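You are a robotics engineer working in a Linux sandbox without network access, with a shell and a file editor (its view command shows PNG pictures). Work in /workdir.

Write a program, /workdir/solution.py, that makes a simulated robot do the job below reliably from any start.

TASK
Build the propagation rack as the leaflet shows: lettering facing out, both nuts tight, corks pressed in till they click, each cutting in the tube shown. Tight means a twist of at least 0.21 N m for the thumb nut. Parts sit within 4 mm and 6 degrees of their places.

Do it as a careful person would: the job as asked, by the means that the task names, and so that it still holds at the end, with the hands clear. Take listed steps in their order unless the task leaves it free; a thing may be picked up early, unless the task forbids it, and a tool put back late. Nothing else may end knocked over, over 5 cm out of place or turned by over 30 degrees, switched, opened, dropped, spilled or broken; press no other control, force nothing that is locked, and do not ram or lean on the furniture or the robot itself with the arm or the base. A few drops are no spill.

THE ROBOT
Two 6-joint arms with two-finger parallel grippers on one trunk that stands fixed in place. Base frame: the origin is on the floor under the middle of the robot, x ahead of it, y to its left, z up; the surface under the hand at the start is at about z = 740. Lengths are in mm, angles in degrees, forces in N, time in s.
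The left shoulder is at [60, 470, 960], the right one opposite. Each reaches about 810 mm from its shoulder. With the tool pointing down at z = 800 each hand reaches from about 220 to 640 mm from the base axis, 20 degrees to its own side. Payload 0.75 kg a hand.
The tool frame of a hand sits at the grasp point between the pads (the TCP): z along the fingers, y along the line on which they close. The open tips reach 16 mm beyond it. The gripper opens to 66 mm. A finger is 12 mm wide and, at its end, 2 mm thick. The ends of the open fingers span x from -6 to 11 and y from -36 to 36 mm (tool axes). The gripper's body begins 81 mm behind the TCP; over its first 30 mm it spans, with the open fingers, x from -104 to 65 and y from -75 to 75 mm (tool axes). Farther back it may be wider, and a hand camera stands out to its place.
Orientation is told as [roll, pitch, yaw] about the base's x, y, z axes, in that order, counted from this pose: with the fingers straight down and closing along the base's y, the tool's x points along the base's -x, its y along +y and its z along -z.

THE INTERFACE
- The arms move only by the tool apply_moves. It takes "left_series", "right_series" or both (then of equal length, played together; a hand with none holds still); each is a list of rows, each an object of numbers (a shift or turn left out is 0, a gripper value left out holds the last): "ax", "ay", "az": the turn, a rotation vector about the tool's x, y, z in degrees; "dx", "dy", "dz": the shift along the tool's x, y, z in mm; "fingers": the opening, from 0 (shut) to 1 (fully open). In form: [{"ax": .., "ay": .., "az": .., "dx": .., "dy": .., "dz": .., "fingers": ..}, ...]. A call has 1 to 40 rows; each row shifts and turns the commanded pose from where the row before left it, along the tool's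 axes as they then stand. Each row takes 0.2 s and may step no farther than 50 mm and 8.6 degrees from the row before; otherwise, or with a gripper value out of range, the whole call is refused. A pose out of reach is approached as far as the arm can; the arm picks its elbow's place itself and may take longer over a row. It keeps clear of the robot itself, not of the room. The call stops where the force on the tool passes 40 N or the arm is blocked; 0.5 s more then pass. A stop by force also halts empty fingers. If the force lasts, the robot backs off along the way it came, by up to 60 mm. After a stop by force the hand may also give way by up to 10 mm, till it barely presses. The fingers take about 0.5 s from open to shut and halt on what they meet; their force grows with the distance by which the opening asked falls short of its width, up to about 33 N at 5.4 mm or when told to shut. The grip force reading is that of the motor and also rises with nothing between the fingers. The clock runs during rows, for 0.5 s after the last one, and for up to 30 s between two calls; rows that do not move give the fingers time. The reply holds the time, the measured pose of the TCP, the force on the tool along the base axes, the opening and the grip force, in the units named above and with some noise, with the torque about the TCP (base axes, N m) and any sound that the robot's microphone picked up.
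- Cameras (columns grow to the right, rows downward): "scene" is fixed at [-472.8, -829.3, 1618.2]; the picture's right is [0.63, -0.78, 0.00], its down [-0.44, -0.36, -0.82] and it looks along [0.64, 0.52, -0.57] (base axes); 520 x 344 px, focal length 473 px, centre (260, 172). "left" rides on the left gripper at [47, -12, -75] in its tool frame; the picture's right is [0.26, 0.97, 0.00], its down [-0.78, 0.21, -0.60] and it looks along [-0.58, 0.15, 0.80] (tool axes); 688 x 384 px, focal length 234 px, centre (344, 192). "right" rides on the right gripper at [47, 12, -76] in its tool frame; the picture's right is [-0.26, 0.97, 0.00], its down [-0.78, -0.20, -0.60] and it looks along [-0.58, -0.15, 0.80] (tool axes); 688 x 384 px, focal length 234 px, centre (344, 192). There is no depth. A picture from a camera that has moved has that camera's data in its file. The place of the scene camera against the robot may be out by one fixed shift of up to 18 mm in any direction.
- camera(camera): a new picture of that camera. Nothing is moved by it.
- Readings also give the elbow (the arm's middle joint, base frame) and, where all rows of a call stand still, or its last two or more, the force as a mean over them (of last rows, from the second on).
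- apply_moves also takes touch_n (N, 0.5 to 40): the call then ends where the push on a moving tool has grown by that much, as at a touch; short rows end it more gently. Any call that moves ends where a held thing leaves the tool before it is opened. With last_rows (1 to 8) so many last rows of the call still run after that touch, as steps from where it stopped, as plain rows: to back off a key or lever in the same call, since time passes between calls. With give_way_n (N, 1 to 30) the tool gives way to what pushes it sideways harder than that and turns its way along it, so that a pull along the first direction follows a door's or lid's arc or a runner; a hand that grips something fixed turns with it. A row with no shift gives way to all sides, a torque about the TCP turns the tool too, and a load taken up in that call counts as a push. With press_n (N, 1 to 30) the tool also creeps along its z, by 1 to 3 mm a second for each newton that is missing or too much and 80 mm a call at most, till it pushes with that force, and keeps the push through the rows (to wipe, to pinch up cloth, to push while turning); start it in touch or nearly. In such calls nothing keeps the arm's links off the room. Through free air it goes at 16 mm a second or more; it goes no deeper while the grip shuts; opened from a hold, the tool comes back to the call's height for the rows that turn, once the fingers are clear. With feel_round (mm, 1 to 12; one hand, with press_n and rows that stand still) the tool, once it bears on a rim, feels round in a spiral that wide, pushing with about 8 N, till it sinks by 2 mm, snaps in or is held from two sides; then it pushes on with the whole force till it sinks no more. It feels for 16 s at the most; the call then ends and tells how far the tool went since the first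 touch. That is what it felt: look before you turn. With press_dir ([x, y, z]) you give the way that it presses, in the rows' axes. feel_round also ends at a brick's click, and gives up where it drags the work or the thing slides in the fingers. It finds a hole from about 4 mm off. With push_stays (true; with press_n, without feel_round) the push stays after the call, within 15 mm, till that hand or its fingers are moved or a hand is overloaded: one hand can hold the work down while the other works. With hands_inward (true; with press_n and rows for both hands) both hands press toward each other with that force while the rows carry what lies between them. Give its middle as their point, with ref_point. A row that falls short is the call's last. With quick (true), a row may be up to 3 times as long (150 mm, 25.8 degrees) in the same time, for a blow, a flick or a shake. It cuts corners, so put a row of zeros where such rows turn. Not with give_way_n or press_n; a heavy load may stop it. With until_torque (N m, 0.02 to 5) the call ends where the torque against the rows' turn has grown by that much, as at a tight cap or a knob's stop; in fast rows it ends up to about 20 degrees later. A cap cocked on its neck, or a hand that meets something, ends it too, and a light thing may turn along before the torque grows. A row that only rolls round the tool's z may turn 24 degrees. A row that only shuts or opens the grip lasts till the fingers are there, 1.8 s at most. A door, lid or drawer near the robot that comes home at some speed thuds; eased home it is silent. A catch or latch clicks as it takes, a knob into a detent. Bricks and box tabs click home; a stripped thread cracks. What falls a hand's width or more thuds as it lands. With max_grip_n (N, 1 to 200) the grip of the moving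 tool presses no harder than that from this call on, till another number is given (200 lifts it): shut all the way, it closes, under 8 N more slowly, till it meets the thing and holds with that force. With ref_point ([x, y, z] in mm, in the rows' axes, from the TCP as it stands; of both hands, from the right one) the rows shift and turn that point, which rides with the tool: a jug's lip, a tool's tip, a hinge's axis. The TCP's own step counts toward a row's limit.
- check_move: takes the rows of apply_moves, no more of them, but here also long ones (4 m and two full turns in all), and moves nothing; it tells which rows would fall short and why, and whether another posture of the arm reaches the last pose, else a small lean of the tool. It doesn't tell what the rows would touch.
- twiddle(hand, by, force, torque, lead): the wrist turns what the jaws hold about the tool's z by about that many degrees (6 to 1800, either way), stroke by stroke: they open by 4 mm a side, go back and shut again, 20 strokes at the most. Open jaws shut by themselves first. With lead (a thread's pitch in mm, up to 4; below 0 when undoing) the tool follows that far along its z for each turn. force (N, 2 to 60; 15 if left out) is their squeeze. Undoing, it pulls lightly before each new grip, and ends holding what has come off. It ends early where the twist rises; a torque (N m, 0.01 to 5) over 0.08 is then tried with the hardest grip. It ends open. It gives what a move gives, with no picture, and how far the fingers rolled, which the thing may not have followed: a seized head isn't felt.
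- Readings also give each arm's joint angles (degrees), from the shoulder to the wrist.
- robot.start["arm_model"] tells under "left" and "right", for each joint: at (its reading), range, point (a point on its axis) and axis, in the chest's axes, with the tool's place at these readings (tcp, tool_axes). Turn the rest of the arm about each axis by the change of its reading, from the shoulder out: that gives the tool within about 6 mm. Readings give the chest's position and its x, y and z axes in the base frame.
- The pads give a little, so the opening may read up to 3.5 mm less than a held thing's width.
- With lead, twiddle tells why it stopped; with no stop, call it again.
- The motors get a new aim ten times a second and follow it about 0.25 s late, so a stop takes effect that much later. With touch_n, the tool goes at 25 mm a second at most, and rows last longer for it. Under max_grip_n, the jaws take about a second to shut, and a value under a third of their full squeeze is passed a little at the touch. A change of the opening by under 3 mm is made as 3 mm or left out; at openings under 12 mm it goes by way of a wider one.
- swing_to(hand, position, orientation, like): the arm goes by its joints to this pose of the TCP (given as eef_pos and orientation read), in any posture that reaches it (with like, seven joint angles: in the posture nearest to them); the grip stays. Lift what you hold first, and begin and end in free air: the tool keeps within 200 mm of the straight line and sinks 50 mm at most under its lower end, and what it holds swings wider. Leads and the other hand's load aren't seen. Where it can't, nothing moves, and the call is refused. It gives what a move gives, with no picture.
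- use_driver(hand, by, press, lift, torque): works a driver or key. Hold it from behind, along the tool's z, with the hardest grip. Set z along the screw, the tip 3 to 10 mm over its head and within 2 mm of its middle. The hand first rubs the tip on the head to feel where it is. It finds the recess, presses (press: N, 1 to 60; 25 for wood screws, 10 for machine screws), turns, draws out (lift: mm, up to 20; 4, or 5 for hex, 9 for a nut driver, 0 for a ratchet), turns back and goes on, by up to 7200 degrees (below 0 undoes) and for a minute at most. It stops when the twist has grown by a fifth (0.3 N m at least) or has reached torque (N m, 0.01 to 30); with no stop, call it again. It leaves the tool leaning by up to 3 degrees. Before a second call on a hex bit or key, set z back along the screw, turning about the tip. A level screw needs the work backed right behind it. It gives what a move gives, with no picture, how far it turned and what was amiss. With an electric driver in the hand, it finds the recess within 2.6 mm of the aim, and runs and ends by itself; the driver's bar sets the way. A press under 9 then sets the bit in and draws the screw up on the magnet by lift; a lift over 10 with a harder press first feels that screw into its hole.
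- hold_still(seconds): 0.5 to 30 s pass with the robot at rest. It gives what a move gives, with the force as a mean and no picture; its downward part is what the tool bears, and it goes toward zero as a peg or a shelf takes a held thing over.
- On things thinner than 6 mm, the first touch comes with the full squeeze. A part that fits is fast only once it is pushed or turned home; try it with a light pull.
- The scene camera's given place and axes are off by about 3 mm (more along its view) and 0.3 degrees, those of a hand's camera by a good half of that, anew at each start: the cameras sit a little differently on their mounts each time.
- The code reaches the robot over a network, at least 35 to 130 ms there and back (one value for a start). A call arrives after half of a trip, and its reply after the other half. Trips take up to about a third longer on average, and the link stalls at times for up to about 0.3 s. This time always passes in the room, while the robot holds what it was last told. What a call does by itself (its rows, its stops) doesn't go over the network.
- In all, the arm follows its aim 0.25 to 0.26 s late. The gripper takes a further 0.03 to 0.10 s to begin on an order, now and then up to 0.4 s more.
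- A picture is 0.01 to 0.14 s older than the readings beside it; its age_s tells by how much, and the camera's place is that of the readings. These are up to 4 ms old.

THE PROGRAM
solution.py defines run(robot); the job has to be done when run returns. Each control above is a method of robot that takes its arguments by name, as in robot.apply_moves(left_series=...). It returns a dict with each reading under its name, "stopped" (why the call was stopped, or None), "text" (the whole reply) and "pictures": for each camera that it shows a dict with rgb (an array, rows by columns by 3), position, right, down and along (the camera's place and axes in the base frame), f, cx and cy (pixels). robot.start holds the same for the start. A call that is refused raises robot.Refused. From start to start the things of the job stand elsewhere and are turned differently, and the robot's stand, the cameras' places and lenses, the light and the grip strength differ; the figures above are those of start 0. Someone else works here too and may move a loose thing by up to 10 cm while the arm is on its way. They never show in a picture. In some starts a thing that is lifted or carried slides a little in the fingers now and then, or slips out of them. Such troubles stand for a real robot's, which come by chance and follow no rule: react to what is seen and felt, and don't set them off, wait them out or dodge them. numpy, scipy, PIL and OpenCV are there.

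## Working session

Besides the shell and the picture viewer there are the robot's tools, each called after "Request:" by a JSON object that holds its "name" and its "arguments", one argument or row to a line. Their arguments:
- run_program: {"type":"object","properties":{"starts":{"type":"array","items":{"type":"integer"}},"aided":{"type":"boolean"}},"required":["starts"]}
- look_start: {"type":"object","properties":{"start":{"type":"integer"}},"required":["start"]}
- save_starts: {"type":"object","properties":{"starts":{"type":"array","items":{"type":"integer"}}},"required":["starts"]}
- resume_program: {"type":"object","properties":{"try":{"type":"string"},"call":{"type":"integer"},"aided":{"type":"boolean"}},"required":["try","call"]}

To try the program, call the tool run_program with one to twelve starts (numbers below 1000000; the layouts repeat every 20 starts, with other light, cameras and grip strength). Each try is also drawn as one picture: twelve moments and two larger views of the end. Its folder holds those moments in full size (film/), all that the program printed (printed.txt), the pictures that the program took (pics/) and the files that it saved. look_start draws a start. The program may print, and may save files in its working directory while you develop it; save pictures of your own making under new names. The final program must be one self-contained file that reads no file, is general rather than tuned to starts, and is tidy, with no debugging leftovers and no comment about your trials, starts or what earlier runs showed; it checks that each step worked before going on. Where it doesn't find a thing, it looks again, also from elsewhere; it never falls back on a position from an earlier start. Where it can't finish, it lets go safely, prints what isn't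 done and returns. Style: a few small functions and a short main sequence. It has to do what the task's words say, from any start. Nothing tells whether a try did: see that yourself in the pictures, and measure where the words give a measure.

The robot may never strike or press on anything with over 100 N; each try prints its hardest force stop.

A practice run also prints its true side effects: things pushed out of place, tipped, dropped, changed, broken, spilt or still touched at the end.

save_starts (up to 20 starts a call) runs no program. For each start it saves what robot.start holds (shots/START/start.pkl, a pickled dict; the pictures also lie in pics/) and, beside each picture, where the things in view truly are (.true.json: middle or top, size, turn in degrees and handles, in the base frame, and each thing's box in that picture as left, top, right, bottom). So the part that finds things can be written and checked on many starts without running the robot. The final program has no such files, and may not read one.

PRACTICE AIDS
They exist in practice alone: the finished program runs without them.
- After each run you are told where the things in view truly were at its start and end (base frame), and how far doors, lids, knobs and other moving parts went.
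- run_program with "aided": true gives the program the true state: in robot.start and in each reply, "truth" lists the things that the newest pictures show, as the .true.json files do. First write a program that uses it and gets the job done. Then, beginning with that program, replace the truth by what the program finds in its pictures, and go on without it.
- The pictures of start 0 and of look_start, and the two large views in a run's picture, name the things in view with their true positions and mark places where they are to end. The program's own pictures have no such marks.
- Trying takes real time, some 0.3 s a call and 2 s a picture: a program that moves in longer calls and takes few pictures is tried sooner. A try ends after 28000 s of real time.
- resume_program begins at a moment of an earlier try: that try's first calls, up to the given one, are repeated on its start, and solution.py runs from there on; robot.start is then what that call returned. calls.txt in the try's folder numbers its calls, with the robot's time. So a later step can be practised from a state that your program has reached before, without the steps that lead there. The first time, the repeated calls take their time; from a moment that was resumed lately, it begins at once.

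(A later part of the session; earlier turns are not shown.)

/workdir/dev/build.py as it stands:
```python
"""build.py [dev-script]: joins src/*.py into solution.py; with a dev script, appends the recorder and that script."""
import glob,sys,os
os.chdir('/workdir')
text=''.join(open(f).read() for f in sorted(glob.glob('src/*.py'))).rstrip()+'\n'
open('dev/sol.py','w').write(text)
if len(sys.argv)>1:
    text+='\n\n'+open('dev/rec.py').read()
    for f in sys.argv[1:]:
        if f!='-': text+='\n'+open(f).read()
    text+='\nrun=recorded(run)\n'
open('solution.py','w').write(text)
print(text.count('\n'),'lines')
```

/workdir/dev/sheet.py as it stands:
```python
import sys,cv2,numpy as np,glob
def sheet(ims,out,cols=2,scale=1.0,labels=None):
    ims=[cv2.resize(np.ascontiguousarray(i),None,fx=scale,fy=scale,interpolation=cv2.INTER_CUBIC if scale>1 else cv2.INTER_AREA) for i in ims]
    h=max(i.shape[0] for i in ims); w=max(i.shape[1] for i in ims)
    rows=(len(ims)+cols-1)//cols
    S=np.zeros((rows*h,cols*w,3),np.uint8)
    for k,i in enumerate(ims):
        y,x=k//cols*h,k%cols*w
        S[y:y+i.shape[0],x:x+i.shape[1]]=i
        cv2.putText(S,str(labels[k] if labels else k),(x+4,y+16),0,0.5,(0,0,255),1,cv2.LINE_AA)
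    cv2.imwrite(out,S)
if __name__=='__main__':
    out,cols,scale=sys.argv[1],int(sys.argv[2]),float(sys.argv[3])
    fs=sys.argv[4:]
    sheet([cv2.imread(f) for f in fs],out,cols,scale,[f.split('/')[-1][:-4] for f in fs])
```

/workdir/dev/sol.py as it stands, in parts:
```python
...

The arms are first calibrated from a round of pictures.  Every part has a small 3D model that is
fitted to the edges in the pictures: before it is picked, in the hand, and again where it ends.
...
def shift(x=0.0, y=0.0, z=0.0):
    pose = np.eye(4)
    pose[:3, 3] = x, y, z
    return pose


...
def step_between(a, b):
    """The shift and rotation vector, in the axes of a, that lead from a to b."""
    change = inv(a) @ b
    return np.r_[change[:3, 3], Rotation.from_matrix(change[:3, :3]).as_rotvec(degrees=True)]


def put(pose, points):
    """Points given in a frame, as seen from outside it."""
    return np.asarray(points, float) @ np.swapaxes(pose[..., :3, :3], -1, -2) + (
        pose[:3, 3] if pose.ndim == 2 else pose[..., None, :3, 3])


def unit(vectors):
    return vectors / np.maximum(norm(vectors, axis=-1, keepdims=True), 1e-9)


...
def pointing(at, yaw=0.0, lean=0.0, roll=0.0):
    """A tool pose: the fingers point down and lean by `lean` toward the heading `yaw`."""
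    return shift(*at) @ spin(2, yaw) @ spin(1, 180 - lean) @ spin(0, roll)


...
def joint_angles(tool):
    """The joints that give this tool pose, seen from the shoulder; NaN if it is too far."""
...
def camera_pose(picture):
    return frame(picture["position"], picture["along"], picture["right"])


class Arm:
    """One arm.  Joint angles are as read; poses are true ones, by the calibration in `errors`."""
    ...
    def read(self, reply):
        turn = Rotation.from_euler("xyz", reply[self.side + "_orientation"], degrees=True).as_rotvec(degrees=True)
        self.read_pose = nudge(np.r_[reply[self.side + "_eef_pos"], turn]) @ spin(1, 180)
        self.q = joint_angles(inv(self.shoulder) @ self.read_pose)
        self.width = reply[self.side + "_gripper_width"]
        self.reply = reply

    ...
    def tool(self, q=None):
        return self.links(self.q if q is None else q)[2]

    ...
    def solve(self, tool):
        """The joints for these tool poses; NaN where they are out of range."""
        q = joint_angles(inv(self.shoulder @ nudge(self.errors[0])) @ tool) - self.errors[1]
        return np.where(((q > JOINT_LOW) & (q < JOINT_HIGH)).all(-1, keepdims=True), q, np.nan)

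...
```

Request:
{"name": "run_program", "arguments": {
  "starts": [10,11,12,13,14,15,16,17,18,19],
  "aided": true
}}

```text
start 10: the program ran to its end; ended at 131 s after 80 calls; force stops 0; side effects: none; picture: runs/009_start10/film.png
truly, at the start (base frame, mm): rack base middle [420.0, -40.0, 753.0], turned 92.0 degrees; rack rail middle [289.0, -75.0, 746.0], turned 78.0 degrees; name plate middle [285.0, 255.0, 770.0], turned -90.0 degrees; rack upright middle [445.0, 305.0, 798.0], turned -90.0 degrees; rack upright middle [445.0, 205.0, 798.0], turned -90.0 degrees; rooting tube middle [292.0, -327.0, 804.0], turned -87.0 degrees; green cutting middle [417.0, -433.0, 845.0], turned -87.0 degrees; rooting tube middle [295.0, -383.0, 804.0], turned -87.0 degrees; pink cutting middle [412.0, -321.0, 845.0], turned -87.0 degrees; rooting tube middle [298.0, -439.0, 804.0], turned -87.0 degrees; white cutting middle [420.0, -489.0, 845.0], turned -87.0 degrees; rooting tube middle [300.0, -495.0, 804.0], turned -87.0 degrees; purple cutting middle [414.0, -377.0, 845.0], turned -87.0 degrees; thumb nut middle [384.0, 320.0, 757.0], turned -4.0 degrees; thumb nut middle [388.0, 210.0, 757.0], turned -90.0 degrees; bored cork middle [335.0, 336.0, 760.0], turned -90.0 degrees
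truly, at the end (base frame, mm): rack base middle [420.0, -40.0, 753.0], turned 92.0 degrees; rack rail middle [289.0, -75.0, 746.0], turned 78.0 degrees; name plate middle [285.0, 255.0, 770.0], turned -90.0 degrees; rack upright middle [445.0, 305.0, 798.0], turned -90.0 degrees; rack upright middle [445.0, 205.0, 798.0], turned -90.0 degrees; rooting tube middle [292.0, -327.0, 804.0], turned -87.0 degrees; green cutting middle [417.0, -433.0, 845.0], turned -87.0 degrees; rooting tube middle [295.0, -383.0, 804.0], turned -87.0 degrees; pink cutting middle [412.0, -321.0, 845.0], turned -87.0 degrees; rooting tube middle [298.0, -439.0, 804.0], turned -87.0 degrees; white cutting middle [420.0, -489.0, 845.0], turned -87.0 degrees; rooting tube middle [300.0, -495.0, 804.0], turned -87.0 degrees; purple cutting middle [414.0, -377.0, 845.0], turned -87.0 degrees; thumb nut middle [384.0, 320.0, 757.0], turned -4.0 degrees; thumb nut middle [388.0, 210.0, 757.0], turned -90.0 degrees; bored cork middle [335.0, 336.0, 760.0], turned -90.0 degrees

start 11: the program ran to its end; ended at 123 s after 80 calls; force stops 0; side effects: none; picture: runs/009_start11/film.png
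truly, at the start (base frame, mm): rack base middle [521.0, -65.0, 753.0], turned 92.0 degrees; rack rail middle [369.0, -79.0, 746.0], turned -94.0 degrees; name plate middle [385.0, 255.0, 770.0], turned -90.0 degrees; rack upright middle [545.0, 305.0, 798.0], turned -90.0 degrees; rack upright middle [545.0, 205.0, 798.0], turned -90.0 degrees; rooting tube middle [411.0, -328.0, 804.0], turned -91.0 degrees; green cutting middle [357.0, -367.0, 765.0], turned -35.0 degrees; rooting tube middle [410.0, -384.0, 804.0], turned -91.0 degrees; pink cutting middle [530.0, -330.0, 845.0], turned -91.0 degrees; rooting tube middle [409.0, -440.0, 804.0], turned -91.0 degrees; white cutting middle [528.0, -498.0, 845.0], turned -91.0 degrees; rooting tube middle [409.0, -496.0, 804.0], turned -91.0 degrees; purple cutting middle [530.0, -386.0, 845.0], turned -91.0 degrees; thumb nut middle [482.0, 267.0, 757.0], turned 91.0 degrees; thumb nut middle [488.0, 210.0, 757.0], turned -90.0 degrees; bored cork middle [435.0, 336.0, 760.0], turned -90.0 degrees
truly, at the end (base frame, mm): rack base middle [521.0, -65.0, 753.0], turned 92.0 degrees; rack rail middle [369.0, -79.0, 746.0], turned -94.0 degrees; name plate middle [385.0, 255.0, 770.0], turned -90.0 degrees; rack upright middle [545.0, 305.0, 798.0], turned -90.0 degrees; rack upright middle [545.0, 205.0, 798.0], turned -90.0 degrees; rooting tube middle [411.0, -328.0, 804.0], turned -91.0 degrees; green cutting middle [357.0, -367.0, 765.0], turned -35.0 degrees; rooting tube middle [410.0, -384.0, 804.0], turned -91.0 degrees; pink cutting middle [530.0, -330.0, 845.0], turned -91.0 degrees; rooting tube middle [409.0, -440.0, 804.0], turned -91.0 degrees; white cutting middle [528.0, -498.0, 845.0], turned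 -91.0 degrees; rooting tube middle [409.0, -496.0, 804.0], turned -91.0 degrees; purple cutting middle [530.0, -386.0, 845.0], turned -91.0 degrees; thumb nut middle [482.0, 267.0, 757.0], turned 91.0 degrees; thumb nut middle [488.0, 210.0, 757.0], turned -90.0 degrees; bored cork middle [435.0, 336.0, 760.0], turned -90.0 degrees

start 12: the program ran to its end; ended at 130 s after 80 calls; force stops 0; side effects: none; picture: runs/009_start12/film.png
truly, at the start (base frame, mm): rack base middle [465.0, -15.0, 753.0], turned -82.0 degrees; rack rail middle [301.0, -13.0, 746.0], turned -88.0 degrees; name plate middle [335.0, 305.0, 770.0], turned -90.0 degrees; rack upright middle [495.0, 355.0, 798.0], turned -90.0 degrees; rack upright middle [495.0, 255.0, 798.0], turned -90.0 degrees; rooting tube middle [370.0, -266.0, 804.0], turned -90.0 degrees; green cutting middle [490.0, -378.0, 845.0], turned -90.0 degrees; rooting tube middle [370.0, -322.0, 804.0], turned -90.0 degrees; pink cutting middle [490.0, -266.0, 845.0], turned -90.0 degrees; rooting tube middle [370.0, -378.0, 804.0], turned -90.0 degrees; white cutting middle [479.0, -493.0, 759.0], turned 75.0 degrees; rooting tube middle [370.0, -434.0, 804.0], turned -90.0 degrees; purple cutting middle [490.0, -322.0, 845.0], turned -90.0 degrees; thumb nut middle [440.0, 313.0, 757.0], turned -24.0 degrees; thumb nut middle [438.0, 260.0, 757.0], turned -90.0 degrees; bored cork middle [385.0, 386.0, 760.0], turned -90.0 degrees
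truly, at the end (base frame, mm): rack base middle [465.0, -15.0, 753.0], turned -82.0 degrees; rack rail middle [301.0, -13.0, 746.0], turned -88.0 degrees; name plate middle [335.0, 305.0, 770.0], turned -90.0 degrees; rack upright middle [495.0, 355.0, 798.0], turned -90.0 degrees; rack upright middle [495.0, 255.0, 798.0], turned -90.0 degrees; rooting tube middle [370.0, -266.0, 804.0], turned -90.0 degrees; green cutting middle [490.0, -378.0, 845.0], turned -90.0 degrees; rooting tube middle [370.0, -322.0, 804.0], turned -90.0 degrees; pink cutting middle [490.0, -266.0, 845.0], turned -90.0 degrees; rooting tube middle [370.0, -378.0, 804.0], turned -90.0 degrees; white cutting middle [479.0, -493.0, 759.0], turned 75.0 degrees; rooting tube middle [370.0, -434.0, 804.0], turned -90.0 degrees; purple cutting middle [490.0, -322.0, 845.0], turned -90.0 degrees; thumb nut middle [440.0, 313.0, 757.0], turned -24.0 degrees; thumb nut middle [438.0, 260.0, 757.0], turned -90.0 degrees; bored cork middle [385.0, 386.0, 760.0], turned -90.0 degrees

start 13: the program ran to its end; ended at 127 s after 80 calls; force stops 0; side effects: none; picture: runs/009_start13/film.png
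truly, at the start (base frame, mm): rack base middle [417.0, -83.0, 753.0], turned -86.0 degrees; rack rail middle [256.0, -104.0, 746.0], turned -90.0 degrees; name plate middle [279.0, 262.0, 770.0], turned -93.0 degrees; rack upright middle [530.0, 276.0, 748.0], turned -14.0 degrees; rack upright middle [437.0, 204.0, 798.0], turned -93.0 degrees; rooting tube middle [320.0, -316.0, 804.0], turned -90.0 degrees; green cutting middle [440.0, -428.0, 845.0], turned -90.0 degrees; rooting tube middle [320.0, -372.0, 804.0], turned -90.0 degrees; pink cutting middle [440.0, -316.0, 845.0], turned -90.0 degrees; rooting tube middle [320.0, -428.0, 804.0], turned -90.0 degrees; white cutting middle [434.0, -545.0, 759.0], turned 120.0 degrees; rooting tube middle [320.0, -484.0, 804.0], turned -90.0 degrees; purple cutting middle [440.0, -372.0, 845.0], turned -90.0 degrees; thumb nut middle [384.0, 302.0, 757.0], turned -93.0 degrees; thumb nut middle [393.0, 351.0, 757.0], turned -96.0 degrees; bored cork middle [333.0, 340.0, 760.0], turned -93.0 degrees
truly, at the end (base frame, mm): rack base middle [417.0, -83.0, 753.0], turned -86.0 degrees; rack rail middle [256.0, -104.0, 746.0], turned -90.0 degrees; name plate middle [279.0, 262.0, 770.0], turned -93.0 degrees; rack upright middle [530.0, 276.0, 748.0], turned -14.0 degrees; rack upright middle [437.0, 204.0, 798.0], turned -93.0 degrees; rooting tube middle [320.0, -316.0, 804.0], turned -90.0 degrees; green cutting middle [440.0, -428.0, 845.0], turned -90.0 degrees; rooting tube middle [320.0, -372.0, 804.0], turned -90.0 degrees; pink cutting middle [440.0, -316.0, 845.0], turned -90.0 degrees; rooting tube middle [320.0, -428.0, 804.0], turned -90.0 degrees; white cutting middle [434.0, -545.0, 759.0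], turned 120.0 degrees; rooting tube middle [320.0, -484.0, 804.0], turned -90.0 degrees; purple cutting middle [440.0, -372.0, 845.0], turned -90.0 degrees; thumb nut middle [384.0, 302.0, 757.0], turned -93.0 degrees; thumb nut middle [393.0, 351.0, 757.0], turned -96.0 degrees; bored cork middle [333.0, 340.0, 760.0], turned -93.0 degrees

start 14: the program ran to its end; ended at 129 s after 80 calls; force stops 0; side effects: none; picture: runs/009_start14/film.png
truly, at the start (base frame, mm): rack base middle [502.0, 33.0, 753.0], turned -86.0 degrees; rack rail middle [353.0, 22.0, 746.0], turned -101.0 degrees; name plate middle [385.0, 355.0, 770.0], turned -90.0 degrees; rack upright middle [545.0, 405.0, 798.0], turned -90.0 degrees; rack upright middle [545.0, 305.0, 798.0], turned -90.0 degrees; rooting tube middle [411.0, -231.0, 804.0], turned -89.0 degrees; green cutting middle [704.0, -386.0, 759.0], turned -171.0 degrees; pink cutting middle [531.0, -228.0, 845.0], turned -89.0 degrees; white cutting middle [535.0, -396.0, 845.0], turned -89.0 degrees; rooting tube middle [416.0, -399.0, 804.0], turned -89.0 degrees; purple cutting middle [532.0, -284.0, 845.0], turned -89.0 degrees; thumb nut middle [488.0, 400.0, 757.0], turned -90.0 degrees; thumb nut middle [488.0, 310.0, 757.0], turned -90.0 degrees; bored cork middle [435.0, 436.0, 760.0], turned -90.0 degrees; bored cork middle [435.0, 382.0, 760.0], turned -90.0 degrees; bored cork middle [435.0, 328.0, 760.0], turned -90.0 degrees
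truly, at the end (base frame, mm): rack base middle [502.0, 33.0, 753.0], turned -86.0 degrees; rack rail middle [353.0, 22.0, 746.0], turned -101.0 degrees; name plate middle [385.0, 355.0, 770.0], turned -90.0 degrees; rack upright middle [545.0, 405.0, 798.0], turned -90.0 degrees; rack upright middle [545.0, 305.0, 798.0], turned -90.0 degrees; rooting tube middle [411.0, -231.0, 804.0], turned -89.0 degrees; green cutting middle [704.0, -386.0, 759.0], turned -171.0 degrees; rooting tube middle [413.0, -287.0, 804.0], turned -89.0 degrees; pink cutting middle [531.0, -228.0, 845.0], turned -89.0 degrees; rooting tube middle [414.0, -343.0, 804.0], turned -89.0 degrees; white cutting middle [535.0, -396.0, 845.0], turned -89.0 degrees; rooting tube middle [416.0, -399.0, 804.0], turned -89.0 degrees; purple cutting middle [532.0, -284.0, 845.0], turned -89.0 degrees; thumb nut middle [488.0, 400.0, 757.0], turned -90.0 degrees; thumb nut middle [488.0, 310.0, 757.0], turned -90.0 degrees; bored cork middle [435.0, 436.0, 760.0], turned -90.0 degrees

start 15: the program ran to its end; ended at 123 s after 80 calls; force stops 0; side effects: none; picture: runs/009_start15/film.png
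truly, at the start (base frame, mm): rack base middle [506.0, -34.0, 753.0], turned -93.0 degrees; rack rail middle [382.0, -49.0, 746.0], turned -83.0 degrees; name plate middle [385.0, 305.0, 770.0], turned -90.0 degrees; rack upright middle [653.0, 379.0, 765.0], turned -93.0 degrees; rack upright middle [545.0, 255.0, 798.0], turned -90.0 degrees; rooting tube middle [417.0, -276.0, 804.0], turned -91.0 degrees; green cutting middle [535.0, -389.0, 845.0], turned -91.0 degrees; rooting tube middle [416.0, -332.0, 804.0], turned -91.0 degrees; pink cutting middle [536.0, -277.0, 845.0], turned -91.0 degrees; rooting tube middle [416.0, -388.0, 804.0], turned -91.0 degrees; white cutting middle [534.0, -445.0, 845.0], turned -91.0 degrees; rooting tube middle [415.0, -444.0, 804.0], turned -91.0 degrees; purple cutting middle [536.0, -333.0, 845.0], turned -91.0 degrees; thumb nut middle [488.0, 318.0, 757.0], turned -33.0 degrees; thumb nut middle [485.0, 406.0, 757.0], turned 97.0 degrees; bored cork middle [435.0, 386.0, 760.0], turned -90.0 degrees
truly, at the end (base frame, mm): rack base middle [506.0, -34.0, 753.0], turned -93.0 degrees; rack rail middle [382.0, -49.0, 746.0], turned -83.0 degrees; name plate middle [385.0, 305.0, 770.0], turned -90.0 degrees; rack upright middle [653.0, 379.0, 765.0], turned -93.0 degrees; rack upright middle [545.0, 255.0, 798.0], turned -90.0 degrees; rooting tube middle [417.0, -276.0, 804.0], turned -91.0 degrees; green cutting middle [535.0, -389.0, 845.0], turned -91.0 degrees; rooting tube middle [416.0, -332.0, 804.0], turned -91.0 degrees; pink cutting middle [536.0, -277.0, 845.0], turned -91.0 degrees; rooting tube middle [416.0, -388.0, 804.0], turned -91.0 degrees; white cutting middle [534.0, -445.0, 845.0],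 turned -91.0 degrees; rooting tube middle [415.0, -444.0, 804.0], turned -91.0 degrees; purple cutting middle [536.0, -333.0, 845.0], turned -91.0 degrees; thumb nut middle [488.0, 318.0, 757.0], turned -33.0 degrees; thumb nut middle [485.0, 406.0, 757.0], turned 97.0 degrees; bored cork middle [435.0, 386.0, 760.0], turned -90.0 degrees

start 16: the program ran to its end; ended at 124 s after 80 calls; force stops 0; side effects: none; picture: runs/009_start16/film.png
truly, at the start (base frame, mm): rack base middle [466.0, -122.0, 753.0], turned -107.0 degrees; rack rail middle [309.0, -129.0, 746.0], turned -91.0 degrees; name plate middle [335.0, 205.0, 770.0], turned -90.0 degrees; rack upright middle [495.0, 255.0, 798.0], turned -90.0 degrees; rack upright middle [495.0, 155.0, 798.0], turned -90.0 degrees; rooting tube middle [351.0, -370.0, 804.0], turned -92.0 degrees; green cutting middle [466.0, -487.0, 845.0], turned -92.0 degrees; rooting tube middle [349.0, -426.0, 804.0], turned -92.0 degrees; pink cutting middle [471.0, -375.0, 845.0], turned -92.0 degrees; rooting tube middle [347.0, -482.0, 804.0], turned -92.0 degrees; white cutting middle [464.0, -543.0, 845.0], turned -92.0 degrees; rooting tube middle [344.0, -538.0, 804.0], turned -92.0 degrees; purple cutting middle [468.0, -431.0, 845.0], turned -92.0 degrees; thumb nut middle [431.0, 224.0, 757.0], turned -87.0 degrees; thumb nut middle [438.0, 160.0, 757.0], turned -90.0 degrees; bored cork middle [385.0, 286.0, 760.0], turned -90.0 degrees
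truly, at the end (base frame, mm): rack base middle [466.0, -122.0, 753.0], turned -107.0 degrees; rack rail middle [309.0, -129.0, 746.0], turned -91.0 degrees; name plate middle [335.0, 205.0, 770.0], turned -90.0 degrees; rack upright middle [495.0, 255.0, 798.0], turned -90.0 degrees; rack upright middle [495.0, 155.0, 798.0], turned -90.0 degrees; rooting tube middle [351.0, -370.0, 804.0], turned -92.0 degrees; green cutting middle [466.0, -487.0, 845.0], turned -92.0 degrees; rooting tube middle [349.0, -426.0, 804.0], turned -92.0 degrees; pink cutting middle [471.0, -375.0, 845.0], turned -92.0 degrees; rooting tube middle [347.0, -482.0, 804.0], turned -92.0 degrees; white cutting middle [464.0, -543.0, 845.0], turned -92.0 degrees; rooting tube middle [344.0, -538.0, 804.0], turned -92.0 degrees; purple cutting middle [468.0, -431.0, 845.0], turned -92.0 degrees; thumb nut middle [431.0, 224.0, 757.0], turned -87.0 degrees; thumb nut middle [438.0, 160.0, 757.0], turned -90.0 degrees; bored cork middle [385.0, 286.0, 760.0], turned -90.0 degrees

start 17: the program ran to its end; ended at 126 s after 80 calls; force stops 0; side effects: none; picture: runs/009_start17/film.png
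truly, at the start (base frame, mm): rack base middle [511.0, 36.0, 753.0], turned -93.0 degrees; rack rail middle [401.0, 49.0, 746.0], turned -95.0 degrees; name plate middle [385.0, 355.0, 770.0], turned -90.0 degrees; rack upright middle [630.0, 467.0, 748.0], turned -146.0 degrees; rack upright middle [545.0, 305.0, 798.0], turned -90.0 degrees; rooting tube middle [400.0, -221.0, 804.0], turned -95.0 degrees; green cutting middle [378.0, -240.0, 742.0], turned 161.0 degrees; rooting tube middle [395.0, -277.0, 804.0], turned -95.0 degrees; pink cutting middle [519.0, -232.0, 845.0], turned -95.0 degrees; rooting tube middle [390.0, -333.0, 804.0], turned -95.0 degrees; white cutting middle [504.0, -399.0, 845.0], turned -95.0 degrees; rooting tube middle [385.0, -389.0, 804.0], turned -95.0 degrees; purple cutting middle [514.0, -287.0, 845.0], turned -95.0 degrees; thumb nut middle [487.0, 350.0, 757.0], turned 14.0 degrees; thumb nut middle [488.0, 284.0, 757.0], turned -21.0 degrees; bored cork middle [435.0, 436.0, 760.0], turned -90.0 degrees
truly, at the end (base frame, mm): rack base middle [511.0, 36.0, 753.0], turned -93.0 degrees; rack rail middle [401.0, 49.0, 746.0], turned -95.0 degrees; name plate middle [385.0, 355.0, 770.0], turned -90.0 degrees; rack upright middle [630.0, 467.0, 748.0], turned -146.0 degrees; rack upright middle [545.0, 305.0, 798.0], turned -90.0 degrees; rooting tube middle [400.0, -221.0, 804.0], turned -95.0 degrees; green cutting middle [378.0, -240.0, 742.0], turned 161.0 degrees; rooting tube middle [395.0, -277.0, 804.0], turned -95.0 degrees; pink cutting middle [519.0, -232.0, 845.0], turned -95.0 degrees; rooting tube middle [390.0, -333.0, 804.0], turned -95.0 degrees; white cutting middle [504.0, -399.0, 845.0], turned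 -95.0 degrees; rooting tube middle [385.0, -389.0, 804.0], turned -95.0 degrees; purple cutting middle [514.0, -287.0, 845.0], turned -95.0 degrees; thumb nut middle [487.0, 350.0, 757.0], turned 14.0 degrees; thumb nut middle [488.0, 284.0, 757.0], turned -21.0 degrees; bored cork middle [435.0, 436.0, 760.0], turned -90.0 degrees

start 18: the program ran to its end; ended at 126 s after 80 calls; force stops 0; side effects: none; picture: runs/009_start18/film.png
truly, at the start (base frame, mm): rack base middle [450.0, -29.0, 753.0], turned -83.0 degrees; rack rail middle [319.0, -29.0, 746.0], turned -92.0 degrees; name plate middle [335.0, 305.0, 770.0], turned -90.0 degrees; rack upright middle [576.0, 345.0, 766.0], turned -154.0 degrees; rack upright middle [495.0, 255.0, 798.0], turned -90.0 degrees; rooting tube middle [363.0, -269.0, 804.0], turned -96.0 degrees; green cutting middle [471.0, -392.0, 845.0], turned -96.0 degrees; rooting tube middle [358.0, -325.0, 804.0], turned -96.0 degrees; pink cutting middle [482.0, -281.0, 845.0], turned -96.0 degrees; rooting tube middle [352.0, -381.0, 804.0], turned -96.0 degrees; white cutting middle [466.0, -448.0, 845.0], turned -96.0 degrees; rooting tube middle [347.0, -436.0, 804.0], turned -96.0 degrees; purple cutting middle [477.0, -337.0, 845.0], turned -96.0 degrees; thumb nut middle [438.0, 350.0, 757.0], turned -90.0 degrees; thumb nut middle [443.0, 240.0, 757.0], turned -97.0 degrees; bored cork middle [385.0, 386.0, 760.0], turned -90.0 degrees
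truly, at the end (base frame, mm): rack base middle [450.0, -29.0, 753.0], turned -83.0 degrees; rack rail middle [319.0, -29.0, 746.0], turned -92.0 degrees; name plate middle [335.0, 305.0, 770.0], turned -90.0 degrees; rack upright middle [576.0, 345.0, 766.0], turned -154.0 degrees; rack upright middle [495.0, 255.0, 798.0], turned -90.0 degrees; rooting tube middle [363.0, -269.0, 804.0], turned -96.0 degrees; green cutting middle [471.0, -392.0, 845.0], turned -96.0 degrees; rooting tube middle [358.0, -325.0, 804.0], turned -96.0 degrees; pink cutting middle [482.0, -281.0, 845.0], turned -96.0 degrees; rooting tube middle [352.0, -381.0, 804.0], turned -96.0 degrees; white cutting middle [466.0, -448.0, 845.0], turned -96.0 degrees; rooting tube middle [347.0, -436.0, 804.0], turned -96.0 degrees; purple cutting middle [477.0, -337.0, 845.0], turned -96.0 degrees; thumb nut middle [438.0, 350.0, 757.0], turned -90.0 degrees; thumb nut middle [443.0, 240.0, 757.0], turned -97.0 degrees; bored cork middle [385.0, 386.0, 760.0], turned -90.0 degrees

start 19: the program ran to its end; ended at 126 s after 80 calls; force stops 0; side effects: none; picture: runs/009_start19/film.png
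truly, at the start (base frame, mm): rack base middle [451.0, -181.0, 753.0], turned -80.0 degrees; rack rail middle [304.0, -193.0, 746.0], turned -91.0 degrees; name plate middle [335.0, 155.0, 770.0], turned -90.0 degrees; rack upright middle [597.0, 191.0, 748.0], turned -147.0 degrees; rack upright middle [495.0, 105.0, 798.0], turned -90.0 degrees; rooting tube middle [370.0, -416.0, 804.0], turned -90.0 degrees; green cutting middle [490.0, -528.0, 845.0], turned -90.0 degrees; rooting tube middle [370.0, -472.0, 804.0], turned -90.0 degrees; pink cutting middle [490.0, -416.0, 845.0], turned -90.0 degrees; rooting tube middle [370.0, -528.0, 804.0], turned -90.0 degrees; white cutting middle [490.0, -584.0, 845.0], turned -90.0 degrees; rooting tube middle [370.0, -584.0, 804.0], turned -90.0 degrees; purple cutting middle [490.0, -472.0, 845.0], turned -90.0 degrees; thumb nut middle [437.0, 164.0, 757.0], turned -73.0 degrees; thumb nut middle [439.0, 234.0, 757.0], turned 99.0 degrees; bored cork middle [385.0, 236.0, 760.0], turned -90.0 degrees
truly, at the end (base frame, mm): rack base middle [451.0, -181.0, 753.0], turned -80.0 degrees; rack rail middle [304.0, -193.0, 746.0], turned -91.0 degrees; name plate middle [335.0, 155.0, 770.0], turned -90.0 degrees; rack upright middle [597.0, 191.0, 748.0], turned -147.0 degrees; rack upright middle [495.0, 105.0, 798.0], turned -90.0 degrees; rooting tube middle [370.0, -416.0, 804.0], turned -90.0 degrees; green cutting middle [490.0, -528.0, 845.0], turned -90.0 degrees; rooting tube middle [370.0, -472.0, 804.0], turned -90.0 degrees; pink cutting middle [490.0, -416.0, 845.0], turned -90.0 degrees; rooting tube middle [370.0, -528.0, 804.0], turned -90.0 degrees; white cutting middle [490.0, -584.0, 845.0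], turned -90.0 degrees; rooting tube middle [370.0, -584.0, 804.0], turned -90.0 degrees; purple cutting middle [490.0, -472.0, 845.0], turned -90.0 degrees; thumb nut middle [437.0, 164.0, 757.0], turned -73.0 degrees; thumb nut middle [439.0, 234.0, 757.0], turned 99.0 degrees; bored cork middle [385.0, 236.0, 760.0], turned -90.0 degrees
```

```bash
cd /workdir; cat runs/008_start0/out.txt; python3 dev/sheet.py v/a.png 5 0.48 $(ls runs/008_start4/pics/*.png | grep -v /000_ | head -24)
```

```text
cpu 0.6 calls 80
```

View /workdir/v/a.png

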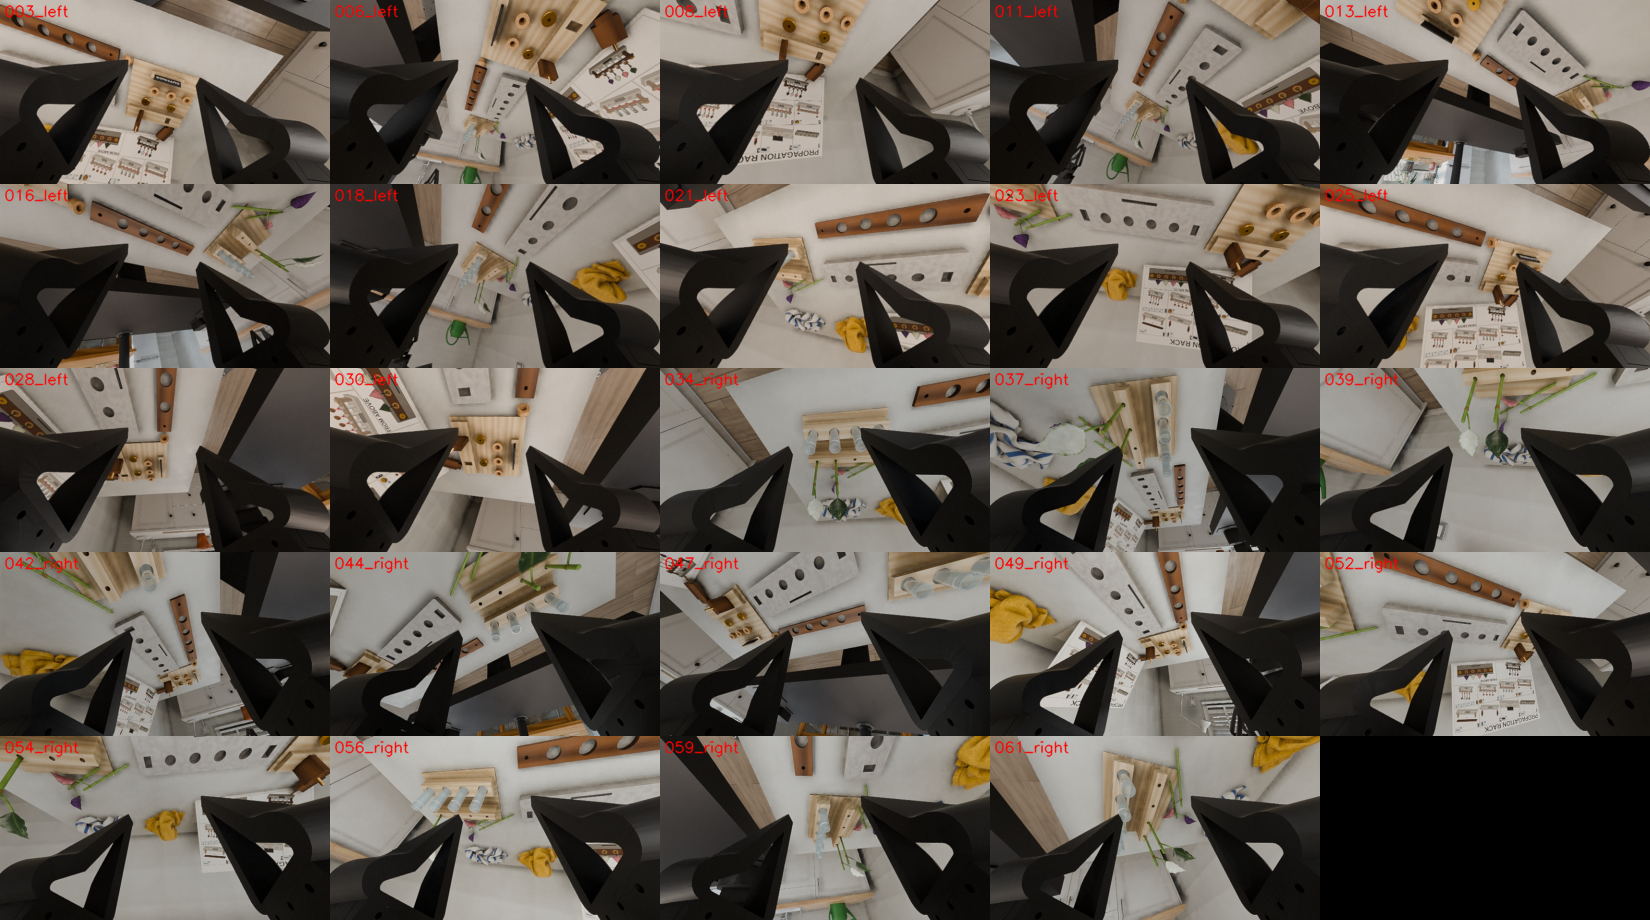

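```bash
cd /workdir; cat > src/10_solids.py <<'E'
# ---------------------------------------------------------------- solids

def corners(*ranges):
    return np.array(list(itertools.product(*ranges)), float)


def ring(radius, z, count=12, x=0.0, y=0.0):
    angle = np.arange(count) * 2 * np.pi / count
    return np.c_[x + radius * np.cos(angle), y + radius * np.sin(angle), np.full(count, z)]


def hull(points):
    """A convex solid as its face planes (outward normal, offset)."""
    return np.unique(ConvexHull(points).equations.round(4), axis=0)


def plane_heights(solids, points):
    planes = np.vstack(solids)
    return points @ planes[:, :3].T + planes[:, 3], np.cumsum([0] + [len(s) for s in solids[:-1]])


def distances(solids, points):
    """From each point to each solid; too small near corners, negative inside."""
    heights, firsts = plane_heights(solids, points)
    return np.maximum.reduceat(heights, firsts, -1)


def hidden(solids, eye, points, grow=0.0):
    """Which points lie behind or in one of the solids, grown by so much."""
    heights, firsts = plane_heights(solids, np.vstack([eye, points]))
    near, far = heights[0] - grow, heights[1:] - grow
    cut = near / np.where(abs(near - far) < 1e-9, 1e-9, near - far)
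    enter = np.where(near > 0, np.where(far > 0, 2, cut), 0)
    leave = np.where((near <= 0) & (far > 0), cut, 1)
    return (np.maximum.reduceat(enter, firsts, 1) < np.minimum.reduceat(leave, firsts, 1)).any(1)


def placed(solids, pose):
    back = inv(pose)
    return [planes @ back for planes in solids]


def balls(start, end, count):
    """A row of spheres (x, y, z, radius)."""
    return np.linspace(start, end, count)


# One finger, with y counted from its pad; then the rest of the hand; both in tool axes.
FINGER_SOLIDS = [
    hull(np.vstack([corners((-3, 7), (0, 2), (17,)), corners((19,), (6, 21), (-40,)),
                    corners((-31,), (9, 24), (-55,)), corners((20,), (8, 24), (-60,))])),
    hull(np.vstack([ring(9, y, 8, 19.5, -51.5) for y in (7, 25)])[:, [0, 2, 1]]),
    hull(corners((-24, 21), (9, 24), (-81, -58)))]
HAND_SOLIDS = [hull(corners((-22, 22), (-75, 75), (-106, -83))), hull(corners((-25, 30), (-24, 24), (-200, -106))),
               hull(corners((-112, -62), (-22, 22), (-136, -96)))]
FINGER_BALLS = np.vstack([
    [[-1.5, 1, 15.5, 1.5], [2, 1, 15.5, 1.5], [5.5, 1, 15.5, 1.5]],
    *[np.c_[x, y, z, r] for z, y, r, low, high in [
        ([11.5] * 3, [2.2] * 3, [2.2] * 3, -3, 6), ([6] * 3, [3.2] * 3, [3] * 3, -4.5, 6.5),
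        ([-1] * 3, [4.5] * 3, [4] * 3, -6, 7), ([-10] * 3, [6.5] * 3, [5] * 3, -9, 8),
        ([-21] * 3, [9] * 3, [6.5] * 3, -12, 9), ([-35] * 3, [12] * 3, [8] * 3, -16, 11),
        ([-52] * 3, [16] * 3, [11] * 3, -21, 18)] for x in [np.linspace(low, high, 3)]],
    balls((-12, 17, -71, 14), (10, 17, -71, 14), 2)])
HAND_BALLS = np.vstack([
    balls((-10, -62, -95, 16), (-10, 62, -95, 16), 7), balls((10, -62, -95, 16), (10, 62, -95, 16), 7),
    np.c_[corners((-96,), (-11, 11), (-110,)), [15] * 2], np.c_[corners((-76,), (-11, 11), (-122,)), [15] * 2],
    [[-102, 0, -122, 18], [-48, 0, -130, 18], [51, -12, -79, 15], [51, 12, -79, 15]],
    balls((0, 0, -130, 33), (0, 0, -205, 38), 3)])


def hand_solids(width):
    finger = placed(FINGER_SOLIDS, shift(y=width / 2))
    return finger + [planes * [1, -1, 1, 1] for planes in finger] + HAND_SOLIDS


def hand_balls(width):
    finger = FINGER_BALLS + [0, width / 2, 0, 0]
    return np.vstack([finger, finger * [1, -1, 1, 1], HAND_BALLS])


E
cat > src/30_calib.py <<'E'
# ---------------------------------------------------------------- pictures and calibration

class Shot:
    """A picture from a hand's camera, with the state of both arms when it was taken."""

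    def __init__(self, arm):
        picture = arm.robot.camera(camera=arm.side)["pictures"][arm.side]
        self.arm, self.rgb = arm, np.asarray(picture["rgb"], np.uint8)
        self.f, self.centre = picture["f"], np.array([picture["cx"], picture["cy"]]) - 0.5
        self.size = np.array(self.rgb.shape[1::-1])
        self.q = joint_angles(inv(arm.shoulder) @ camera_pose(picture) @ inv(arm.mount))
        self.hands = {arm: (self.q, arm.width), arm.other: (arm.other.q, arm.other.width)}
        self.locate()

    def locate(self):
        self.pose = self.arm.camera(self.q)
        self.eye = self.pose[:3, 3]
        self.blockers = [solid for arm, (q, width) in self.hands.items()
                         for solid in placed(hand_solids(width), arm.tool(q))]

    def pixels(self, points):
        seen = (points - self.eye) @ self.pose[:3, :3]
        return seen[..., :2] / np.maximum(seen[..., 2:], 1e-3) * self.f + self.centre

    def inside(self, pixels, margin=3):
        return ((pixels > margin) & (pixels < self.size - 1 - margin)).all(-1)

    def rays(self, pixels):
        """Directions in the camera's own axes."""
        return unit(np.concatenate([(pixels - self.centre) / self.f, np.ones_like(pixels[..., :1])], -1))

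    def free(self):
        """The mask of all that no hand covers."""
        grid = np.stack(np.meshgrid(np.arange(4, self.size[0], 8), np.arange(4, self.size[1], 8)), -1) - 0.5
        far = put(self.pose, 600 * self.rays(grid.reshape(-1, 2)))
        covered = hidden(self.blockers, self.eye, far, 1.0).reshape(grid.shape[:2]).astype(np.float32)
        return cv2.resize(covered, tuple(self.size)) < 0.2


def improve(residuals, values, spread, noise, scale):
    """One robust Gauss-Newton step for values that are known to be about 0 +- spread."""
    errors = residuals(values)
    slopes = np.zeros((len(errors), len(values)))
    for i in np.flatnonzero(spread):
        slopes[:, i] = (residuals(values + 1e-3 * spread[i] * (np.arange(len(values)) == i)) - errors) * 1e3
    weighted = slopes.T / (1 + (errors / scale) ** 2) ** 2 / noise ** 2
    normal = weighted @ slopes + np.eye(len(values))
    pull = weighted @ errors + values / np.where(spread > 0, spread, 1)
    return values - spread * np.linalg.solve(normal, pull), spread * np.sqrt(np.diag(inv(normal)))


def matched_rays(shots):
    """Features that two pictures share: the numbers of both pictures and the ray in each."""
    sift, found = cv2.SIFT_create(900, contrastThreshold=0.012), []
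    for shot in shots:
        keys, looks = sift.detectAndCompute(cv2.cvtColor(shot.rgb, cv2.COLOR_RGB2GRAY), shot.free().astype(np.uint8))
        found.append((shot.rays(np.array([key.pt for key in keys]) - 0.25), np.sqrt(looks / looks.sum(1)[:, None])))
    pairs, rays = [], []
    for (i, (rays_i, looks_i)), (j, (rays_j, looks_j)) in itertools.combinations(enumerate(found), 2):
        unlike = 1 - looks_i @ looks_j.T
        best, two = unlike.argmin(1), np.partition(unlike, 1, axis=1)
        good = (unlike.argmin(0)[best] == np.arange(len(best))) & (two[:, 0] < 0.6 * two[:, 1])
        pairs += [(i, j)] * good.sum()
        rays.append(np.stack([rays_i[good], rays_j[best[good]]], 1))
    return np.array(pairs), np.vstack(rays)


def calibrate(arms, shots):
    """Finds the errors of both arms that make the rays to each shared feature meet."""
    pairs, rays = matched_rays(shots)
    spread = np.tile([1, 1, 1, .1, .1, .1, 1, 1, 1, 2.5, 2.5, 2.5, 1.5, 1.5, 1.5, .2, .2, .2], 2)

    def sight_lines(values):
        cameras = np.zeros((len(shots), 4, 4))
        for arm, errors in zip(arms, values.reshape(2, 3, 6)):
            arm.errors = errors
            own = [shot.arm is arm for shot in shots]
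            cameras[own] = arm.camera(np.array([shot.q for shot in shots])[own])
        ends = cameras[pairs]
        both = np.einsum("nkij,nkj->nki", ends[..., :3, :3], rays)
        return both[:, 0], both[:, 1], unit(ends[:, 1, :3, 3] - ends[:, 0, :3, 3])

    def misses(values):
        a, b, line = sight_lines(values)
        skew = (np.cross(a, b) * line).sum(1)
        return np.degrees(skew / np.sqrt(2.01 - (a * line).sum(1) ** 2 - (b * line).sum(1) ** 2))

    values = np.zeros(36)
    for scale in (6, 4, 3, 2, 1.3, .8, .5, .3, .2, .15, .15):
        a, b, line = sight_lines(values)
        meet = np.degrees(np.arccos((b * line).sum(1)) - np.arccos((a * line).sum(1))) > -2 * scale
        keep = meet & (abs(misses(values)) < 5 * scale + 0.5) & ((a * b).sum(1) > 0.2)
        pairs, rays = pairs[keep], rays[keep]
        values, doubt = improve(misses, values, spread, scale, scale)
    agreeing = (abs(misses(values)) < 0.15).sum()
    for shot in shots:
        shot.locate()
    return agreeing, doubt


E
cat > dev/off.py <<'E'
"""Offline helpers: load recorded runs as Shots."""
import sys,glob,pickle,time,os
sys.path.insert(0,'/workdir/dev')
from sol import *
import sol
from sheet import sheet
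np.set_printoptions(precision=2,suppress=True,linewidth=190)
cv2.setNumThreads(1)
class Fake:
    class Refused(Exception): pass
    def __init__(s,run):
        s.log=pickle.load(open(run+'/rec.pkl','rb')); s.start=s.log[0][2]
        s.files=sorted([f for f in glob.glob(run+'/pics/*.png') if not os.path.basename(f).startswith('000_')],key=lambda f:int(os.path.basename(f).split('_')[0]))
    def camera(s,camera): return s.now
def load(run,limit=9999):
    R=Fake(run); arms=[Arm(R,s) for s in('left','right')]; arms[0].other,arms[1].other=arms[1],arms[0]
    shots=[];truth={}
    for name,k,r in R.log:
        if isinstance(r,str): continue
        for t in r.get('truth',[]): truth[t['name'],tuple(t['centre'])]=t
        if name=='camera':
            if len(shots)>=limit: break
            r['pictures'][k['camera']]['rgb']=cv2.imread(R.files[len(shots)])[:,:,::-1].copy(); R.now=r
            shots.append(Shot(arms[k['camera']=='right']))
        elif 'left_eef_pos' in r:
            for a in arms: a.read(r)
    return arms,shots,list(truth.values())
def survey(s): return glob.glob(f'/workdir/runs/00[89]_start{s}')[0]
def calibrated(s):
    arms,shots,truth=load(survey(s)); E=pickle.load(open(survey(s)+'/cal.pkl','rb'))
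    for a,e in zip(arms,E): a.errors=e
    for h in shots: h.locate()
    return arms,shots,truth
E
cat > dev/t_cal.py <<'E'
from off import *
for s in map(int,sys.argv[1:]):
    arms,shots,truth=load(survey(s))
    n,doubt=calibrate(arms,shots); E=[a.errors.copy() for a in arms]; pickle.dump(E,open(survey(s)+'/cal.pkl','wb'))
    test=np.array([pointing((x,y,790),yaw,lean) for x,y,yaw,lean in[(350,250,0,0),(400,50,-90,0),(420,-80,-50,35),(550,380,0,30)]])
    M=np.diag([1,-1,1,1.]); Q=[a.solve(t) for a,t in zip(arms,(test,M@test@M))]
    A=[a.tool(q) for a,q in zip(arms,Q)]
    t=time.process_time(); n2,d2=calibrate(arms,shots[:24]); t=time.process_time()-t
    d=np.array([[step_between(u,v) for u,v in zip(p,a.tool(q))] for a,q,p in zip(arms,Q,A)])
    print(s,len(shots),n,n2,round(t,1),'s diff mm',norm(d[...,:3],axis=2).ravel().round(1),'deg',norm(d[...,3:],axis=2).max().round(2),'foot',np.array([e[0] for e in E]).ravel().round(1))
    if s in(0,13): print(np.array(E)[:,1:].reshape(2,12)); print(d2.reshape(2,18))
E
python3 dev/build.py; export OMP_NUM_THREADS=1 OPENBLAS_NUM_THREADS=1; (python3 dev/t_cal.py 0 1 2 3 4 5 6 7 8 9 > v/o1 2>&1 &  python3 dev/t_cal.py 10 11 12 13 14 15 16 17 18 19 > v/o2 2>&1; wait); cat v/o1 v/o2
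```

```text
364 lines
0 36 5831 2850 2.3 s diff mm [0.2 0.  0.2 0.2 0.1 0.1 0.1 0.3] deg 0.09 foot [-0.   2.1 -0.7  0.   0.2 -0.   0.  -2.1  0.7  0.1 -0.2 -0. ]
[[-0.04 -0.33 -0.08  1.19  2.55  0.08  0.06  0.22 -2.69  0.06 -0.05 -0.03]
 [-0.62 -0.08  0.23  3.52  0.09  3.38  0.85 -1.55 -0.79 -0.31 -0.03 -0.01]]
[[1.   0.75 0.91 0.07 0.08 0.1  0.13 0.1  0.06 0.02 0.06 0.2  0.27 0.32 0.22 0.03 0.12 0.16]
 [1.   0.75 0.91 0.08 0.08 0.1  0.13 0.12 0.1  0.03 0.07 0.2  0.26 0.4  0.35 0.04 0.12 0.16]]
1 36 5699 2097 2.3 s diff mm [0.4 0.5 0.5 0.4 0.7 0.6 0.6 1. ] deg 0.09 foot [ 0.   0.3  1.3 -0.1  0.1  0.  -0.  -0.3 -1.3 -0.1 -0.1 -0. ]
2 36 4538 2105 2.5 s diff mm [0.5 0.7 0.9 0.5 0.6 0.5 0.5 0.6] deg 0.1 foot [-0.1  0.6 -0.3  0.   0.1 -0.   0.1 -0.6  0.3  0.  -0.1 -0. ]
3 36 3113 1403 2.2 s diff mm [0.7 1.1 1.2 0.7 0.9 1.1 1.  1.2] deg 0.06 foot [ 0.1  0.5 -0.2  0.  -0.3  0.  -0.1 -0.5  0.2  0.   0.3  0. ]
4 36 7617 2568 2.8 s diff mm [0.5 0.8 1.1 1.  0.8 0.8 0.8 1. ] deg 0.25 foot [ 0.2  0.8  0.6 -0.1  0.3  0.  -0.2 -0.8 -0.6 -0.  -0.3  0. ]
5 36 4373 2041 2.4 s diff mm [0.7 0.7 0.7 1.  0.4 0.7 0.8 0.9] deg 0.13 foot [-0.  -0.8  0.5  0.1 -0.2 -0.   0.   0.8 -0.5 -0.2  0.2  0. ]
6 36 5967 2842 2.6 s diff mm [0.4 0.2 0.2 0.4 0.2 0.4 0.5 0.5] deg 0.09 foot [ 0.   0.5  0.4 -0.  -0.1  0.  -0.  -0.5 -0.4 -0.   0.1  0. ]
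7 36 4434 2041 2.5 s diff mm [0.2 0.4 0.5 0.3 0.8 0.7 0.8 1.2] deg 0.09 foot [ 0.  -0.2 -0.2  0.1  0.2  0.  -0.   0.2  0.2 -0.  -0.2  0. ]
8 36 5422 2652 2.4 s diff mm [1.6 1.8 1.9 1.4 0.5 1.  1.1 1.5] deg 0.26 foot [-0.1 -1.   1.6 -0.   0.  -0.   0.1  1.  -1.6 -0.2 -0.  -0. ]
9 36 5577 2522 2.7 s diff mm [0.4 0.6 0.8 0.4 1.  0.8 0.9 1. ] deg 0.12 foot [-0.2 -1.3 -0.8  0.2  0.1 -0.   0.2  1.3  0.8 -0.1 -0.1 -0. ]
10 36 5394 2274 2.0 s diff mm [0.7 0.6 0.6 0.6 0.6 0.7 0.8 0.7] deg 0.09 foot [-0.  -0.9  0.   0.1 -0.1 -0.   0.   0.9 -0.  -0.1  0.1  0. ]
11 36 4582 1801 2.1 s diff mm [0.4 0.2 0.3 0.4 0.7 0.9 1.1 1. ] deg 0.1 foot [-0.   0.6  0.  -0.  -0.   0.   0.  -0.6 -0.   0.   0.  -0. ]
12 36 4347 1994 2.4 s diff mm [0.4 0.6 0.6 0.5 0.7 0.8 0.8 0.9] deg 0.05 foot [-0.  -0.5 -0.2  0.  -0.  -0.   0.   0.5  0.2 -0.   0.  -0. ]
13 36 6618 3377 2.7 s diff mm [0.4 0.5 0.5 0.7 0.4 0.4 0.4 0.5] deg 0.07 foot [-0.1  0.9 -0.1 -0.   0.2 -0.   0.1 -0.9  0.1  0.1 -0.2 -0. ]
[[-0.89  0.02 -0.23 -0.05 -1.72 -1.28  0.03  0.24  1.39  0.04 -0.07 -0.06]
 [-1.52  0.24  0.    2.16  2.13 -1.31  0.38 -1.07 -0.5   0.18  0.08  0.04]]
[[1.   0.75 0.91 0.07 0.08 0.1  0.13 0.1  0.06 0.02 0.05 0.2  0.27 0.34 0.23 0.03 0.12 0.16]
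 [1.   0.75 0.91 0.08 0.08 0.1  0.13 0.12 0.1  0.03 0.08 0.2  0.29 0.42 0.37 0.04 0.12 0.16]]
14 36 6971 2471 2.9 s diff mm [0.6 0.7 0.8 0.6 0.7 0.9 1.  0.8] deg 0.07 foot [ 0.  -0.3  0.1  0.   0.1  0.  -0.   0.3 -0.1 -0.  -0.1 -0. ]
15 36 5739 2369 2.8 s diff mm [1.2 1.1 1.1 1.6 0.9 0.8 0.9 1.4] deg 0.3 foot [-0.   2.3 -1.3 -0.   0.3  0.   0.  -2.3  1.3  0.2 -0.3 -0. ]
16 36 4778 1828 2.6 s diff mm [1.1 0.6 0.5 1.1 0.7 0.8 0.9 0.9] deg 0.1 foot [-0.   0.3 -0.6  0.2  0.1 -0.   0.  -0.3  0.6 -0.1 -0.1  0. ]
17 36 6042 2125 2.6 s diff mm [0.8 0.6 0.5 0.9 0.4 0.5 0.6 0.5] deg 0.1 foot [ 0.  -1.   0.4 -0.1 -0.   0.  -0.   1.  -0.4  0.1  0.  -0. ]
18 36 6175 2503 2.7 s diff mm [0.3 0.4 0.6 0.3 0.2 0.3 0.2 0.2] deg 0.06 foot [ 0.1 -0.  -0.1 -0.1  0.   0.  -0.1  0.   0.1  0.1 -0.   0. ]
19 36 4186 1835 2.6 s diff mm [0.7 1.2 1.5 0.7 1.8 1.9 2.1 1.5] deg 0.18 foot [-0.   0.5 -0.3  0.1  0.1  0.   0.  -0.5  0.3 -0.  -0.1 -0. ]
```

```bash
cd /workdir; python3 - <<'E'
import sys; sys.path.insert(0,'dev')
from sheet import *
def c(f,x,y,s=60,r='003'):
    i=cv2.imread(f'runs/{r}_start0/pics/{f}.png'); x=min(max(x,s),688-s); y=min(max(y,s),384-s)
    return cv2.resize((255*(i[y-s:y+s,x-s:x+s][::-1,::-1]/255.)**.75).astype('u1'),(400,400),interpolation=cv2.INTER_CUBIC)
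sheet([c('079_left',590,175,75),c('079_left',450,140,30),c('079_left',395,135,40),c('059_left',228,42,40),c('059_left',345,105,70),c('079_left',325,105,65),c('093_left',390,145,50),c('093_left',410,50,50),
c('057_right',235,140,70,'007'),c('057_right',385,215,70,'007'),c('067_right',350,130,50,'007'),c('098_left',390,130,50)],'v/a.png',4,1)
E
```

```text
(no output)
```

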